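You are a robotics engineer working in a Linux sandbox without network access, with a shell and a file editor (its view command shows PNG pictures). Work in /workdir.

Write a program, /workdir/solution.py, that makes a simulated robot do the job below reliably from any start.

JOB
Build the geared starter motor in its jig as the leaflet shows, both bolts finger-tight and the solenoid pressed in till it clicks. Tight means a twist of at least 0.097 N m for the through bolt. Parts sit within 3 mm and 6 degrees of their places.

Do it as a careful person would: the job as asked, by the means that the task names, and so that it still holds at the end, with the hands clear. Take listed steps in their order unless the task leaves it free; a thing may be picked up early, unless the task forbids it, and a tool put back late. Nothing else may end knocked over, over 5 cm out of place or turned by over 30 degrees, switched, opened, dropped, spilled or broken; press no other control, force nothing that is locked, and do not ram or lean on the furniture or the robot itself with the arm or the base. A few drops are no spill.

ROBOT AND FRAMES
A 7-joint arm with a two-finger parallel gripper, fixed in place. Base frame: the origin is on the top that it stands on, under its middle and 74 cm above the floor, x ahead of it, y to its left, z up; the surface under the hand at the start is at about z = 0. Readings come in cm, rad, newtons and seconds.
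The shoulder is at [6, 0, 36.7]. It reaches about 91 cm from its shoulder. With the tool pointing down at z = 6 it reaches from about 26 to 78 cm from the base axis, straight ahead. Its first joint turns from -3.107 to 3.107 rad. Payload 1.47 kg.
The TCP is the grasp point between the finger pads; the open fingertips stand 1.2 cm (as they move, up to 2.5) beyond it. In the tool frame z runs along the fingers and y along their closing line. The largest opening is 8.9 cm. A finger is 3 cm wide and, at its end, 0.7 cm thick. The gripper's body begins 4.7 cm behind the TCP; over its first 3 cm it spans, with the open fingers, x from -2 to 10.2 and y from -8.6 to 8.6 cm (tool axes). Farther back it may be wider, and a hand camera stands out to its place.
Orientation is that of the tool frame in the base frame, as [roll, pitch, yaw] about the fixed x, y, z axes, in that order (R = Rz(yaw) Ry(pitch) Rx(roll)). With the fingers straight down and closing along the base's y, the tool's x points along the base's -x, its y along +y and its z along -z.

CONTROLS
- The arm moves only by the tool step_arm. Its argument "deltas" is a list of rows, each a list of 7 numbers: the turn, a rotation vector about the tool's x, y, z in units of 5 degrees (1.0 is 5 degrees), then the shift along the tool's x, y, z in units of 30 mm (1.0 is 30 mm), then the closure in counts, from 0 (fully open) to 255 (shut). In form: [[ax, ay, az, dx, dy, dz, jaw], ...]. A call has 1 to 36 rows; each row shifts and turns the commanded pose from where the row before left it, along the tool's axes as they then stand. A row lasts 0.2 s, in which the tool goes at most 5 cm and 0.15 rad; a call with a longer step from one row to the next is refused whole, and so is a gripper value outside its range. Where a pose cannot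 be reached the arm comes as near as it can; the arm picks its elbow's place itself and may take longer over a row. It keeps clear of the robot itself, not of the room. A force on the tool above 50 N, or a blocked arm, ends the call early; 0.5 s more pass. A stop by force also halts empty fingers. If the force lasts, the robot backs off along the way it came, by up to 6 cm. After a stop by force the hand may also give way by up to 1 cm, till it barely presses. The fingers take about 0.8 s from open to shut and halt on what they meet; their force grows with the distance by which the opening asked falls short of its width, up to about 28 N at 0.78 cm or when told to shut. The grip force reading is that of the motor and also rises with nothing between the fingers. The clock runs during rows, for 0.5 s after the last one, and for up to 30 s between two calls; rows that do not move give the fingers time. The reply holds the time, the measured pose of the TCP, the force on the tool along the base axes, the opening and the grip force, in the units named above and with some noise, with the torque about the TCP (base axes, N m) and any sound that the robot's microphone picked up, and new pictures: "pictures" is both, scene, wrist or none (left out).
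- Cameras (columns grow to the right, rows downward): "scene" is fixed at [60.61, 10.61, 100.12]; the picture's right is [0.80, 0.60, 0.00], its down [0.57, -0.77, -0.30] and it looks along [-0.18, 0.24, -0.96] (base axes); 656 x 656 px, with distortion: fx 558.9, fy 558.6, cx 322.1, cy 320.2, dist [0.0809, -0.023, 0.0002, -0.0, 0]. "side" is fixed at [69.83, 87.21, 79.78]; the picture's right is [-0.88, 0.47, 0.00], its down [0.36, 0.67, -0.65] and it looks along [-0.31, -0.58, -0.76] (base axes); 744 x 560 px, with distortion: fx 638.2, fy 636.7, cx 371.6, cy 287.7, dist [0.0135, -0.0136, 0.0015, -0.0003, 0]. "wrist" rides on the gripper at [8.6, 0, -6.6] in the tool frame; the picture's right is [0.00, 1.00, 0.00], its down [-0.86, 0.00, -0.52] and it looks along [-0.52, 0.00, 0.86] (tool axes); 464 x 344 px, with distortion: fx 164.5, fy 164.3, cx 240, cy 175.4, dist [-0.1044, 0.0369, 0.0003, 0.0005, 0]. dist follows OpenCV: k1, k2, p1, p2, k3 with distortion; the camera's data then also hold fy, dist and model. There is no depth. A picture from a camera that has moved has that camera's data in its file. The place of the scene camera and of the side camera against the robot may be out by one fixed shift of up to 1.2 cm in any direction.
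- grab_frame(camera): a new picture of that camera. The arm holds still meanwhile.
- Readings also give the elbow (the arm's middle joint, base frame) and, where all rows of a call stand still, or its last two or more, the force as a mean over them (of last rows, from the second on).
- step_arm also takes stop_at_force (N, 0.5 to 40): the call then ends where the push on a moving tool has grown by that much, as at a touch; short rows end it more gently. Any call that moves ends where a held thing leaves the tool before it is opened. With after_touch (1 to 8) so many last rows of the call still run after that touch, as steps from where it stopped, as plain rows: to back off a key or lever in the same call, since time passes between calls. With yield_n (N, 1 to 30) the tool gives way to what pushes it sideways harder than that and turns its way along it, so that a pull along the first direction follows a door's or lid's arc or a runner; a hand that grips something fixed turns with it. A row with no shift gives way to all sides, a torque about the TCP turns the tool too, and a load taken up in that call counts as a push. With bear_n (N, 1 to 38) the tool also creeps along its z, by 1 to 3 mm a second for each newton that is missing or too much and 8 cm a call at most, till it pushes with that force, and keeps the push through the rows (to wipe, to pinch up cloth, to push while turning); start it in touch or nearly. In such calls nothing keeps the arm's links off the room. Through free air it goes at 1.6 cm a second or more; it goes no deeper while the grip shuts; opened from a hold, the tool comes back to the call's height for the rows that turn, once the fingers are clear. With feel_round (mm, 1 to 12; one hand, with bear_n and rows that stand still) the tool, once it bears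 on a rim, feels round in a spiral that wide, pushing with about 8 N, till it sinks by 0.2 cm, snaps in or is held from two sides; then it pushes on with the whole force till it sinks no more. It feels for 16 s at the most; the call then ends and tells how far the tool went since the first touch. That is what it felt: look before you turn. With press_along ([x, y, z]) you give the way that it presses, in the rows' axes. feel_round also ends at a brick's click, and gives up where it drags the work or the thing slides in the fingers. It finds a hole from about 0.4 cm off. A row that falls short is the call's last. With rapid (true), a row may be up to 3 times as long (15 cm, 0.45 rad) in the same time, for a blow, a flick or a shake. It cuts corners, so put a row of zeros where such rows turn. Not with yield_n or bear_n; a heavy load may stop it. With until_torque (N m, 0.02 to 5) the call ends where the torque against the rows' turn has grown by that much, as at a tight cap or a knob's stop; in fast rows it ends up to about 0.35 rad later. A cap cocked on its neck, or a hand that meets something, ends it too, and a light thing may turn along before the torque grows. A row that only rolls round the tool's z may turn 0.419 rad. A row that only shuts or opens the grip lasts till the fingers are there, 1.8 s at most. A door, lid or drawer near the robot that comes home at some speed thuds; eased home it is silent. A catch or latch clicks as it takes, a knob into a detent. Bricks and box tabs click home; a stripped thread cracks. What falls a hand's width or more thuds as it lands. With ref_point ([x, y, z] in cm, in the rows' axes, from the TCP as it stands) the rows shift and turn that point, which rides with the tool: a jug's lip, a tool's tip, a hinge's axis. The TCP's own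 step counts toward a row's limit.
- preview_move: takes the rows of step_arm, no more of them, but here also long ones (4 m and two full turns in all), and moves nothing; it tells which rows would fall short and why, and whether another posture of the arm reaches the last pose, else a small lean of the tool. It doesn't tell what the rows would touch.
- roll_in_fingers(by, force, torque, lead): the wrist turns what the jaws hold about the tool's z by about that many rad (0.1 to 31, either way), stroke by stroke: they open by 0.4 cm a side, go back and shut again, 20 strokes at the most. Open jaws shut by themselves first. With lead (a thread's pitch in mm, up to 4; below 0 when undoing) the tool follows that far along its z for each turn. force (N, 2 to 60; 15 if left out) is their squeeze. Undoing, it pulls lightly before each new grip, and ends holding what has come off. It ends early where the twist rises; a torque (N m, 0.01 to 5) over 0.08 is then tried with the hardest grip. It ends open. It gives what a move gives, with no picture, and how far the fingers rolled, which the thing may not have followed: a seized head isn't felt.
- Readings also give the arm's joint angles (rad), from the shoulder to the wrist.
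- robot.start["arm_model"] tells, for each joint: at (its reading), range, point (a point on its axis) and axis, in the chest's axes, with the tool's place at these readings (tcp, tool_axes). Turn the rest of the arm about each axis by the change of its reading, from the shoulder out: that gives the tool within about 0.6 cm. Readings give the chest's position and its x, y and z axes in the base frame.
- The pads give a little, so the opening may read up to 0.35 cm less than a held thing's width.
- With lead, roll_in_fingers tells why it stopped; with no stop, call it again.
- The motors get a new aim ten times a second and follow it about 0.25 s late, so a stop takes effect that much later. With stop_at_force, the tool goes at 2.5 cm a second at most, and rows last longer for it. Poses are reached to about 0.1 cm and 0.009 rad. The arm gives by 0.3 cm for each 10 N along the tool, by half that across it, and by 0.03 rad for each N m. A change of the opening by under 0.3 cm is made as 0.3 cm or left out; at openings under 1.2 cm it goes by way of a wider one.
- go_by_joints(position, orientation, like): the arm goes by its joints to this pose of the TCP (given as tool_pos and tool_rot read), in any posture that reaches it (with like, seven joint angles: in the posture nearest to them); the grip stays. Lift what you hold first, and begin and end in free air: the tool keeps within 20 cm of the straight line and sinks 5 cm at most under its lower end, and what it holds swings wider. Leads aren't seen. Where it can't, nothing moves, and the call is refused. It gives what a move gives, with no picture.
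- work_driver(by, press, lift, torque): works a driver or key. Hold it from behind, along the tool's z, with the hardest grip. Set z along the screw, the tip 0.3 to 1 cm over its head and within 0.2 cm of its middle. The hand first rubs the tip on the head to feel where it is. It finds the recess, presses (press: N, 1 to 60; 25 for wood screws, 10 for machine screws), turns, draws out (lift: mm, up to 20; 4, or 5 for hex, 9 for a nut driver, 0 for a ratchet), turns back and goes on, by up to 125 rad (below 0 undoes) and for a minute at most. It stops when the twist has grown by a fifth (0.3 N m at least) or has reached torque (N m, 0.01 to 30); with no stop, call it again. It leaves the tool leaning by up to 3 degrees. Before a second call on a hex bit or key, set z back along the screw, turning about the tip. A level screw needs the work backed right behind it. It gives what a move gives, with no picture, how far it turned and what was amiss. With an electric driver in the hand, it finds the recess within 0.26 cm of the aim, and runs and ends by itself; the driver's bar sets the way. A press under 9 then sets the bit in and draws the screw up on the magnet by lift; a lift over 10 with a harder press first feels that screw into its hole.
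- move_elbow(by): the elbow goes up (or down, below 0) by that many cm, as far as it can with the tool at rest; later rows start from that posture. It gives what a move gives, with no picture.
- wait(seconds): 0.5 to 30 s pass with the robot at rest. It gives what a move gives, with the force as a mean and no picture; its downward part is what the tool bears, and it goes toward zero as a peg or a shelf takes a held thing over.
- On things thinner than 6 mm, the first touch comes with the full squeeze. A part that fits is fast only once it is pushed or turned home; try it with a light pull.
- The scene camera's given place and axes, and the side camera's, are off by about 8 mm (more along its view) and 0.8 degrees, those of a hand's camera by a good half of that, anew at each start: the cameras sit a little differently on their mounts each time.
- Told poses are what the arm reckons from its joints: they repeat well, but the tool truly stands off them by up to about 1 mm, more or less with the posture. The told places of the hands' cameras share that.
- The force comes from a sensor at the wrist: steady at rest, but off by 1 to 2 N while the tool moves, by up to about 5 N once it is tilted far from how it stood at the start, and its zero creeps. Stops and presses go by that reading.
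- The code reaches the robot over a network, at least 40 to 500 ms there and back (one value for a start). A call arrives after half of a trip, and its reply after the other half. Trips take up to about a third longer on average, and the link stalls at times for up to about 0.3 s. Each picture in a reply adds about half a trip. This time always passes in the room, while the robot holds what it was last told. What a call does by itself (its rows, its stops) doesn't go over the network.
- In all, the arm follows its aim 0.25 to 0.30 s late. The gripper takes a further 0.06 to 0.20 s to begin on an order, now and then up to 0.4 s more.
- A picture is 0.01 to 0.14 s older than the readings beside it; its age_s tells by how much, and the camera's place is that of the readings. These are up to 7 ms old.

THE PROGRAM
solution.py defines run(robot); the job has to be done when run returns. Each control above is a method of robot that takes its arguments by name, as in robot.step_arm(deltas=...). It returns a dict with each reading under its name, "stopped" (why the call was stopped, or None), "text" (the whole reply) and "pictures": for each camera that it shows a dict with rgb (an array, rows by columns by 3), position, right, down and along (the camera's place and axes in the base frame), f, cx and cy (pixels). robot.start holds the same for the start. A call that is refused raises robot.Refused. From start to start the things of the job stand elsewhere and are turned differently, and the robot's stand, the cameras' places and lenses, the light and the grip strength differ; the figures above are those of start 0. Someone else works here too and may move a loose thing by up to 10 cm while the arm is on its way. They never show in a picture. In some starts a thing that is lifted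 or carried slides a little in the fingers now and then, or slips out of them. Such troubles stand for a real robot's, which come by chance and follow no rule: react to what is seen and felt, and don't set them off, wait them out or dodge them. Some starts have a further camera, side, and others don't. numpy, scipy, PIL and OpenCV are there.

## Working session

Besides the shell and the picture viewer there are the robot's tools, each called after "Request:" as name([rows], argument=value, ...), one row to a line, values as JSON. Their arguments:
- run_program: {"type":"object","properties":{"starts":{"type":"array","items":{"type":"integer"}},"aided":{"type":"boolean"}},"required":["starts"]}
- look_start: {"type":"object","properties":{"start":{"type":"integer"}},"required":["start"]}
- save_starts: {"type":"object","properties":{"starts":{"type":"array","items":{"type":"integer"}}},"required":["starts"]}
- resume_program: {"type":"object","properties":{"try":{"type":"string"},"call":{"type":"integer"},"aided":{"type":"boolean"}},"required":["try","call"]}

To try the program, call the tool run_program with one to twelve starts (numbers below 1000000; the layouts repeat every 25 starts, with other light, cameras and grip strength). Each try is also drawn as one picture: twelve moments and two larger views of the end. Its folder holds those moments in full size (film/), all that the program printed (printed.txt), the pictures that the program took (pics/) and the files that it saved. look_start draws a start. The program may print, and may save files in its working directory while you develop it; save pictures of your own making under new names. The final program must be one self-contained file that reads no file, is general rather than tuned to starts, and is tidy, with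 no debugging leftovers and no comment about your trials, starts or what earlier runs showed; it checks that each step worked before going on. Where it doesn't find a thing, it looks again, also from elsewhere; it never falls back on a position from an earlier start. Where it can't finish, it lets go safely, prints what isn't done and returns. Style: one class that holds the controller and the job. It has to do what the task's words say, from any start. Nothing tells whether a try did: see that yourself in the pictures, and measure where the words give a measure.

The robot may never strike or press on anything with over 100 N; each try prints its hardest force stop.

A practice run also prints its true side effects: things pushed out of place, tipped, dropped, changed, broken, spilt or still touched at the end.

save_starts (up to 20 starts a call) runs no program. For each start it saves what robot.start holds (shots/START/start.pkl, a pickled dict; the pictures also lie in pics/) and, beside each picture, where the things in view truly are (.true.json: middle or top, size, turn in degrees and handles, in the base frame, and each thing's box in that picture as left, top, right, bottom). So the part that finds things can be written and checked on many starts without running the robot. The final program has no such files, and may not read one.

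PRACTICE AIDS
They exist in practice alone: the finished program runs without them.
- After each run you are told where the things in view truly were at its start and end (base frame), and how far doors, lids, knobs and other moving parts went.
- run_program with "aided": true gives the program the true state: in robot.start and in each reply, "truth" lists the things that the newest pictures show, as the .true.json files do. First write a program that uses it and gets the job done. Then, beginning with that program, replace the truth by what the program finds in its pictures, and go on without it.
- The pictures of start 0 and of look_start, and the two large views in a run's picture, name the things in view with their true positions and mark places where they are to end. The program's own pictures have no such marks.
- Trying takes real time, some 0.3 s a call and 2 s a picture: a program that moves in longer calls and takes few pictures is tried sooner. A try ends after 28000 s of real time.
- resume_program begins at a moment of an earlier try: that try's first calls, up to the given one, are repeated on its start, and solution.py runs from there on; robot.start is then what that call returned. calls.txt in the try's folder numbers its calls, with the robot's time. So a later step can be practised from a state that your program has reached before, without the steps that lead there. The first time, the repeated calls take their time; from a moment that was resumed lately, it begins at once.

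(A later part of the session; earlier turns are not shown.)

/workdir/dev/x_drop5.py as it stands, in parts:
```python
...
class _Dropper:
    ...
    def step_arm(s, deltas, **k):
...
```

Request:
resume_program(try="071_start148", call=24, aided=true)

```text
start 148: the program ran to its end; ended at 67 s after 8 calls; force stops 0; side effects: starter drive on the floor; picture: runs/073_start148/film.png
truly, at the start (base frame, cm): drive shaft middle [42.3, -18.1, 3.5], turned 2.0 degrees; planet gear middle [15.6, -24.0, 0.5], turned -83.0 degrees; planet gear middle [42.5, -44.5, 0.5], turned -47.0 degrees; planet gear middle [16.1, -37.7, 0.5], turned 88.0 degrees; ring gear middle [39.7, -37.0, 1.2], turned -170.0 degrees; gear shield middle [45.3, -64.2, 0.7], turned -17.0 degrees; armature middle [19.7, -14.0, 7.6], turned 90.0 degrees; field casing middle [27.4, -44.0, 4.1], turned -173.0 degrees; brush plate middle [41.3, -51.7, 0.7], turned -154.0 degrees; end cover middle [32.3, -63.3, 1.6], turned -13.0 degrees; through bolt middle [29.2, -4.5, 6.3], turned 90.0 degrees; through bolt middle [22.8, -4.5, 6.3], turned 90.0 degrees; solenoid middle [35.3, -14.0, 7.9], turned 90.0 degrees; leaflet middle [-3.1, -40.5, 13.3], turned 98.0 degrees
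truly, at the end (base frame, cm): drive shaft middle [121.4, -69.6, -72.3], turned -179.0 degrees; planet gear middle [15.6, -24.0, 0.5], turned -83.0 degrees; planet gear middle [42.5, -44.5, 0.5], turned -47.0 degrees; planet gear middle [16.1, -37.7, 0.5], turned 88.0 degrees; ring gear middle [39.7, -37.0, 1.2], turned -170.0 degrees; gear shield middle [45.3, -64.2, 0.7], turned -17.0 degrees; armature middle [19.7, -14.0, 7.6], turned 90.0 degrees; field casing middle [27.4, -44.0, 4.1], turned -173.0 degrees; brush plate middle [41.3, -51.7, 0.7], turned -154.0 degrees; end cover middle [32.3, -63.3, 1.6], turned -13.0 degrees; through bolt middle [29.2, -4.5, 6.3], turned 90.0 degrees; through bolt middle [22.8, -4.5, 6.3], turned 90.0 degrees; solenoid middle [35.3, -14.0, 7.9], turned 90.0 degrees
tool [42.29, -18.26, 12.17] force [-0.1, 0.4, -0.2] t 58.7 thud
None [{'name': 'drive shaft', 'centre': [101.9, -47.5, -66.4], 'size': [4.4, 4.4, 7.0], 'yaw': -12.0, 'tilt': 146, 'foot_top_z': [-71.0, -61.9]}] None
None [{'name': 'drive shaft', 'centre': [123.7, -72.8, -69.5], 'size': [4.4, 4.4, 7.0], 'yaw': -112.0, 'tilt': 103, 'foot_top_z': [-72.9, -66.0]}] None
None [{'name': 'drive shaft', 'centre': [121.4, -69.6, -72.3], 'size': [4.4, 4.4, 7.0], 'yaw': -179.0, 'tilt': 75, 'foot_top_z': [-76.0, -68.5]}] None
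None [{'name': 'drive shaft', 'centre': [121.4, -69.6, -72.3], 'size': [4.4, 4.4, 7.0], 'yaw': -179.0, 'tilt': 75, 'foot_top_z': [-76.0, -68.5]}] None
None [{'name': 'drive shaft', 'centre': [121.4, -69.6, -72.3], 'size': [4.4, 4.4, 7.0], 'yaw': -179.0, 'tilt': 75, 'foot_top_z': [-76.0, -68.5]}] None
None [{'name': 'drive shaft', 'centre': [121.4, -69.6, -72.3], 'size': [4.4, 4.4, 7.0], 'yaw': -179.0, 'tilt': 75, 'foot_top_z': [-76.0, -68.5]}] None
t: 66.5
tool_pos: [42.33, -18.28, 12.16]
tool_rot: [-3.14, 0.0, -0.742]
wrist_force: [0.1, 0.4, 0.1]
mean force: [0.08, 0.38, 0.12]
torque: [-0.05, 0.02, 0.0]
grip_width: 5.88
gripper_force: 0.1
joint angles: [-0.883, 0.227, 0.394, 2.482, -0.192, 0.457, 0.415]
elbow: [14.7, -7.51, 64.18]
chest position: [0.01, 0.0, 36.7]
chest axes: [[1.0, 0.0, 0.0], [0.0, 1.0, 0.0], [0.0, 0.0, 1.0]]
None [{'name': 'drive shaft', 'centre': [121.4, -69.6, -72.3], 'size': [4.4, 4.4, 7.0], 'yaw': -179.0, 'tilt': 75, 'foot_top_z': [-76.0, -68.5]}] None
```

```bash
cd /workdir && cat > solution.py <<'EOF'
import numpy as np
from scipy.spatial.transform import Rotation
def run(robot):
    r = robot.start
    N = 14
    goal = np.array([42.33, -18.28, 12.16]); start = np.array(r['tool_pos'])
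    for i in range(N):
        R = Rotation.from_euler('xyz', r['tool_rot']).as_matrix()
        d = R.T @ ((goal - start) / N) / 3
        r = robot.step_arm(deltas=[[0, 0, float(-np.degrees(1.155 / N) / 5), *d.tolist(), 86]], pictures='scene')
        print(r['t'], r['tool_pos'], r['wrist_force'], [(x['centre'], x['tilt']) for x in r.get('truth', []) if x['name'] == 'drive shaft'], r.get('heard'))
EOF
```

```text
(no output)
```

Request:
resume_program(try="071_start148", call=23, aided=true)

```text
start 148: the program ran to its end; ended at 76 s after 14 calls; force stops 0; side effects: starter drive on the floor; picture: runs/074_start148/film.png
truly, at the start (base frame, cm): drive shaft middle [42.3, -18.1, 3.5], turned 2.0 degrees; planet gear middle [15.6, -24.0, 0.5], turned -83.0 degrees; planet gear middle [42.5, -44.5, 0.5], turned -47.0 degrees; planet gear middle [16.1, -37.7, 0.5], turned 88.0 degrees; ring gear middle [39.7, -37.0, 1.2], turned -170.0 degrees; gear shield middle [45.3, -64.2, 0.7], turned -17.0 degrees; armature middle [19.7, -14.0, 7.6], turned 90.0 degrees; field casing middle [27.4, -44.0, 4.1], turned -173.0 degrees; brush plate middle [41.3, -51.7, 0.7], turned -154.0 degrees; end cover middle [32.3, -63.3, 1.6], turned -13.0 degrees; through bolt middle [29.2, -4.5, 6.3], turned 90.0 degrees; through bolt middle [22.8, -4.5, 6.3], turned 90.0 degrees; solenoid middle [35.3, -14.0, 7.9], turned 90.0 degrees; leaflet middle [-3.1, -40.5, 13.3], turned 98.0 degrees
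truly, at the end (base frame, cm): drive shaft middle [121.4, -69.6, -72.3], turned -179.0 degrees; planet gear middle [15.6, -24.0, 0.5], turned -83.0 degrees; planet gear middle [42.5, -44.5, 0.5], turned -47.0 degrees; planet gear middle [16.1, -37.7, 0.5], turned 88.0 degrees; ring gear middle [39.7, -37.0, 1.2], turned -170.0 degrees; gear shield middle [45.3, -64.2, 0.7], turned -17.0 degrees; armature middle [19.7, -14.0, 7.6], turned 90.0 degrees; field casing middle [27.4, -44.0, 4.1], turned -173.0 degrees; brush plate middle [41.3, -51.7, 0.7], turned -154.0 degrees; end cover middle [32.3, -63.3, 1.6], turned -13.0 degrees; through bolt middle [29.2, -4.5, 6.3], turned 90.0 degrees; through bolt middle [22.8, -4.5, 6.3], turned 90.0 degrees; solenoid middle [35.3, -14.0, 7.9], turned 90.0 degrees
56.9 [37.98, -24.88, 16.44] [-0.2, 0.1, 0.5] [([42.3, -18.1, 3.5], 0)] None
58.3 [38.27, -24.35, 16.15] [0.2, 0.0, 0.3] [([42.3, -18.1, 3.5], 0)] None
59.7 [38.64, -23.85, 15.8] [0.1, -0.1, 0.1] [([42.3, -18.1, 3.5], 0)] None
61.1 [38.96, -23.37, 15.47] [0.4, -0.2, 0.1] [([42.3, -18.1, 3.5], 0)] None
62.5 [39.33, -22.81, 15.14] [0.2, -0.3, 0.1] [([42.3, -18.1, 3.5], 0)] None
63.9 [39.64, -22.34, 14.78] [0.1, 0.4, 0.0] [([42.3, -18.1, 3.5], 0)] None
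65.3 [39.98, -21.9, 14.47] [0.3, 0.2, 0.5] [([42.3, -18.1, 3.5], 0)] None
66.8 [40.27, -21.38, 14.14] [0.3, 0.2, 0.4] [([42.7, -17.7, 3.5], 1)] None
68.2 [40.63, -20.81, 13.81] [0.1, 0.0, 0.3] [([101.9, -47.5, -66.4], 146)] thud, thud
69.6 [40.91, -20.34, 13.44] [-0.1, 0.2, 0.2] [([121.4, -69.6, -72.3], 75)] None
71.1 [41.3, -19.78, 13.09] [0.0, -0.2, 0.3] [([121.4, -69.6, -72.3], 75)] None
72.6 [41.71, -19.3, 12.75] [0.1, 0.1, 0.0] [([121.4, -69.6, -72.3], 75)] None
74.0 [42.04, -18.78, 12.45] [0.4, -0.2, -0.2] [([121.4, -69.6, -72.3], 75)] None
75.4 [42.34, -18.29, 12.07] [-0.5, 0.2, 0.3] [([121.4, -69.6, -72.3], 75)] None
```

```bash
cd /workdir && cp dev/solution_071.py solution.py && cmp solution.py runs/071_start157/solution.py && echo "identical to the file tried in run 071"
python3 -c "import ast;t=ast.parse(open('solution.py').read());print('classes',[n.name for n in ast.walk(t) if isinstance(n,ast.ClassDef)])"
grep -nE "^(import|from) " solution.py
echo "--- suspicious:"; grep -nEi "truth|open\(|imwrite|imread|pickle|\.save|np\.load|debug|todo|trial|earlier run|start [0-9]" solution.py
echo "--- prints:"; grep -n "print(" solution.py; tail -32 solution.py; for s in $(seq 146 157); do echo "== $s"; cut -c1-130 runs/071_start$s/printed.txt; done
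```

```text
identical to the file tried in run 071
classes ['Trouble', 'DeadEnd', 'StarterBuilder']
7:import itertools
8:import re
9:from collections import Counter, namedtuple
10:from contextlib import suppress
11:from functools import lru_cache
13:import cv2
14:import numpy as np
15:from scipy.spatial.transform import Rotation
--- suspicious:
2084:        while todo := [part for part in parts if part.name not in self.built]:
2085:            part = todo[0]
--- prints:
1460:        print(f'The {part.name} is not to be seen.')
2093:                print(f'Trying again, as {trouble}.')
2102:                print(f'Trying again, as {trouble}.')
2202:            print('The starter motor is built.')
2210:            print(f'Stopped, as {trouble}. Not done: {"; ".join(left)}.')
            self.follow([shift(*np.clip(0.8 * back, -0.15, 0.15), -0.18) @ self.aim], 1.5)
        self.rise(start[2, 3] + 3.0 - self.aim[2, 3])
        if not self.clicked:
            raise Trouble(f'the {part.name} did not click')
        self.check_seated(part, self.look())

    def build(self):
        self.find_jig()
        self.persist(self.calibrate_hand_camera)
        self.put_in(MOTOR)
        self.persist(self.tighten_bolts)
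        self.tight, self.clicked = True, False
        self.persist(self.press_home, PARTS['solenoid'])
        self.park()

    def work(self):
        """Does the job, or as much of it as can be done."""
        try:
            self.build()
            print('The starter motor is built.')
        except (Trouble, DeadEnd, self.robot.Refused) as trouble:
            with suppress(Trouble, self.robot.Refused):
                self.recover()
                self.rise(10.0)
            left = [f'the {name} is not in its place' for name in PARTS if name not in self.built]
            left += ['the bolts are not tight'] * (not self.tight)
            left += ['the solenoid is not pressed in'] * (not (self.tight and self.clicked))
            print(f'Stopped, as {trouble}. Not done: {"; ".join(left)}.')


def run(robot):
    StarterBuilder(robot).work()
== 146
The starter motor is built.
== 147
Trying again, as the planet gear 1 is not between the fingers.
Trying again, as the brush plate has slipped.
The starter motor is built.
== 148
Trying again, as no drive shaft was seen where the hand gets at it.
The drive shaft is not to be seen.
The drive shaft is not to be seen.
Stopped, as the drive shaft could not be put in. Not done: the drive shaft is not in its place; the planet gear 1 is not in its pl
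== 149
Trying again, as the planet gear 1 is not between the fingers.
Trying again, as the end cover has slipped.
The starter motor is built.
== 150
Trying again, as the brush plate has slipped.
The starter motor is built.
== 151
The starter motor is built.
== 152
Trying again, as the solenoid has slipped.
The starter motor is built.
== 153
The starter motor is built.
== 154
The starter motor is built.
== 155
Trying again, as the planet gear 3 is not between the fingers.
The starter motor is built.
== 156
Trying again, as the brush plate has slipped.
The starter motor is built.
== 157
Trying again, as the drive shaft has slipped.
The starter motor is built.
```

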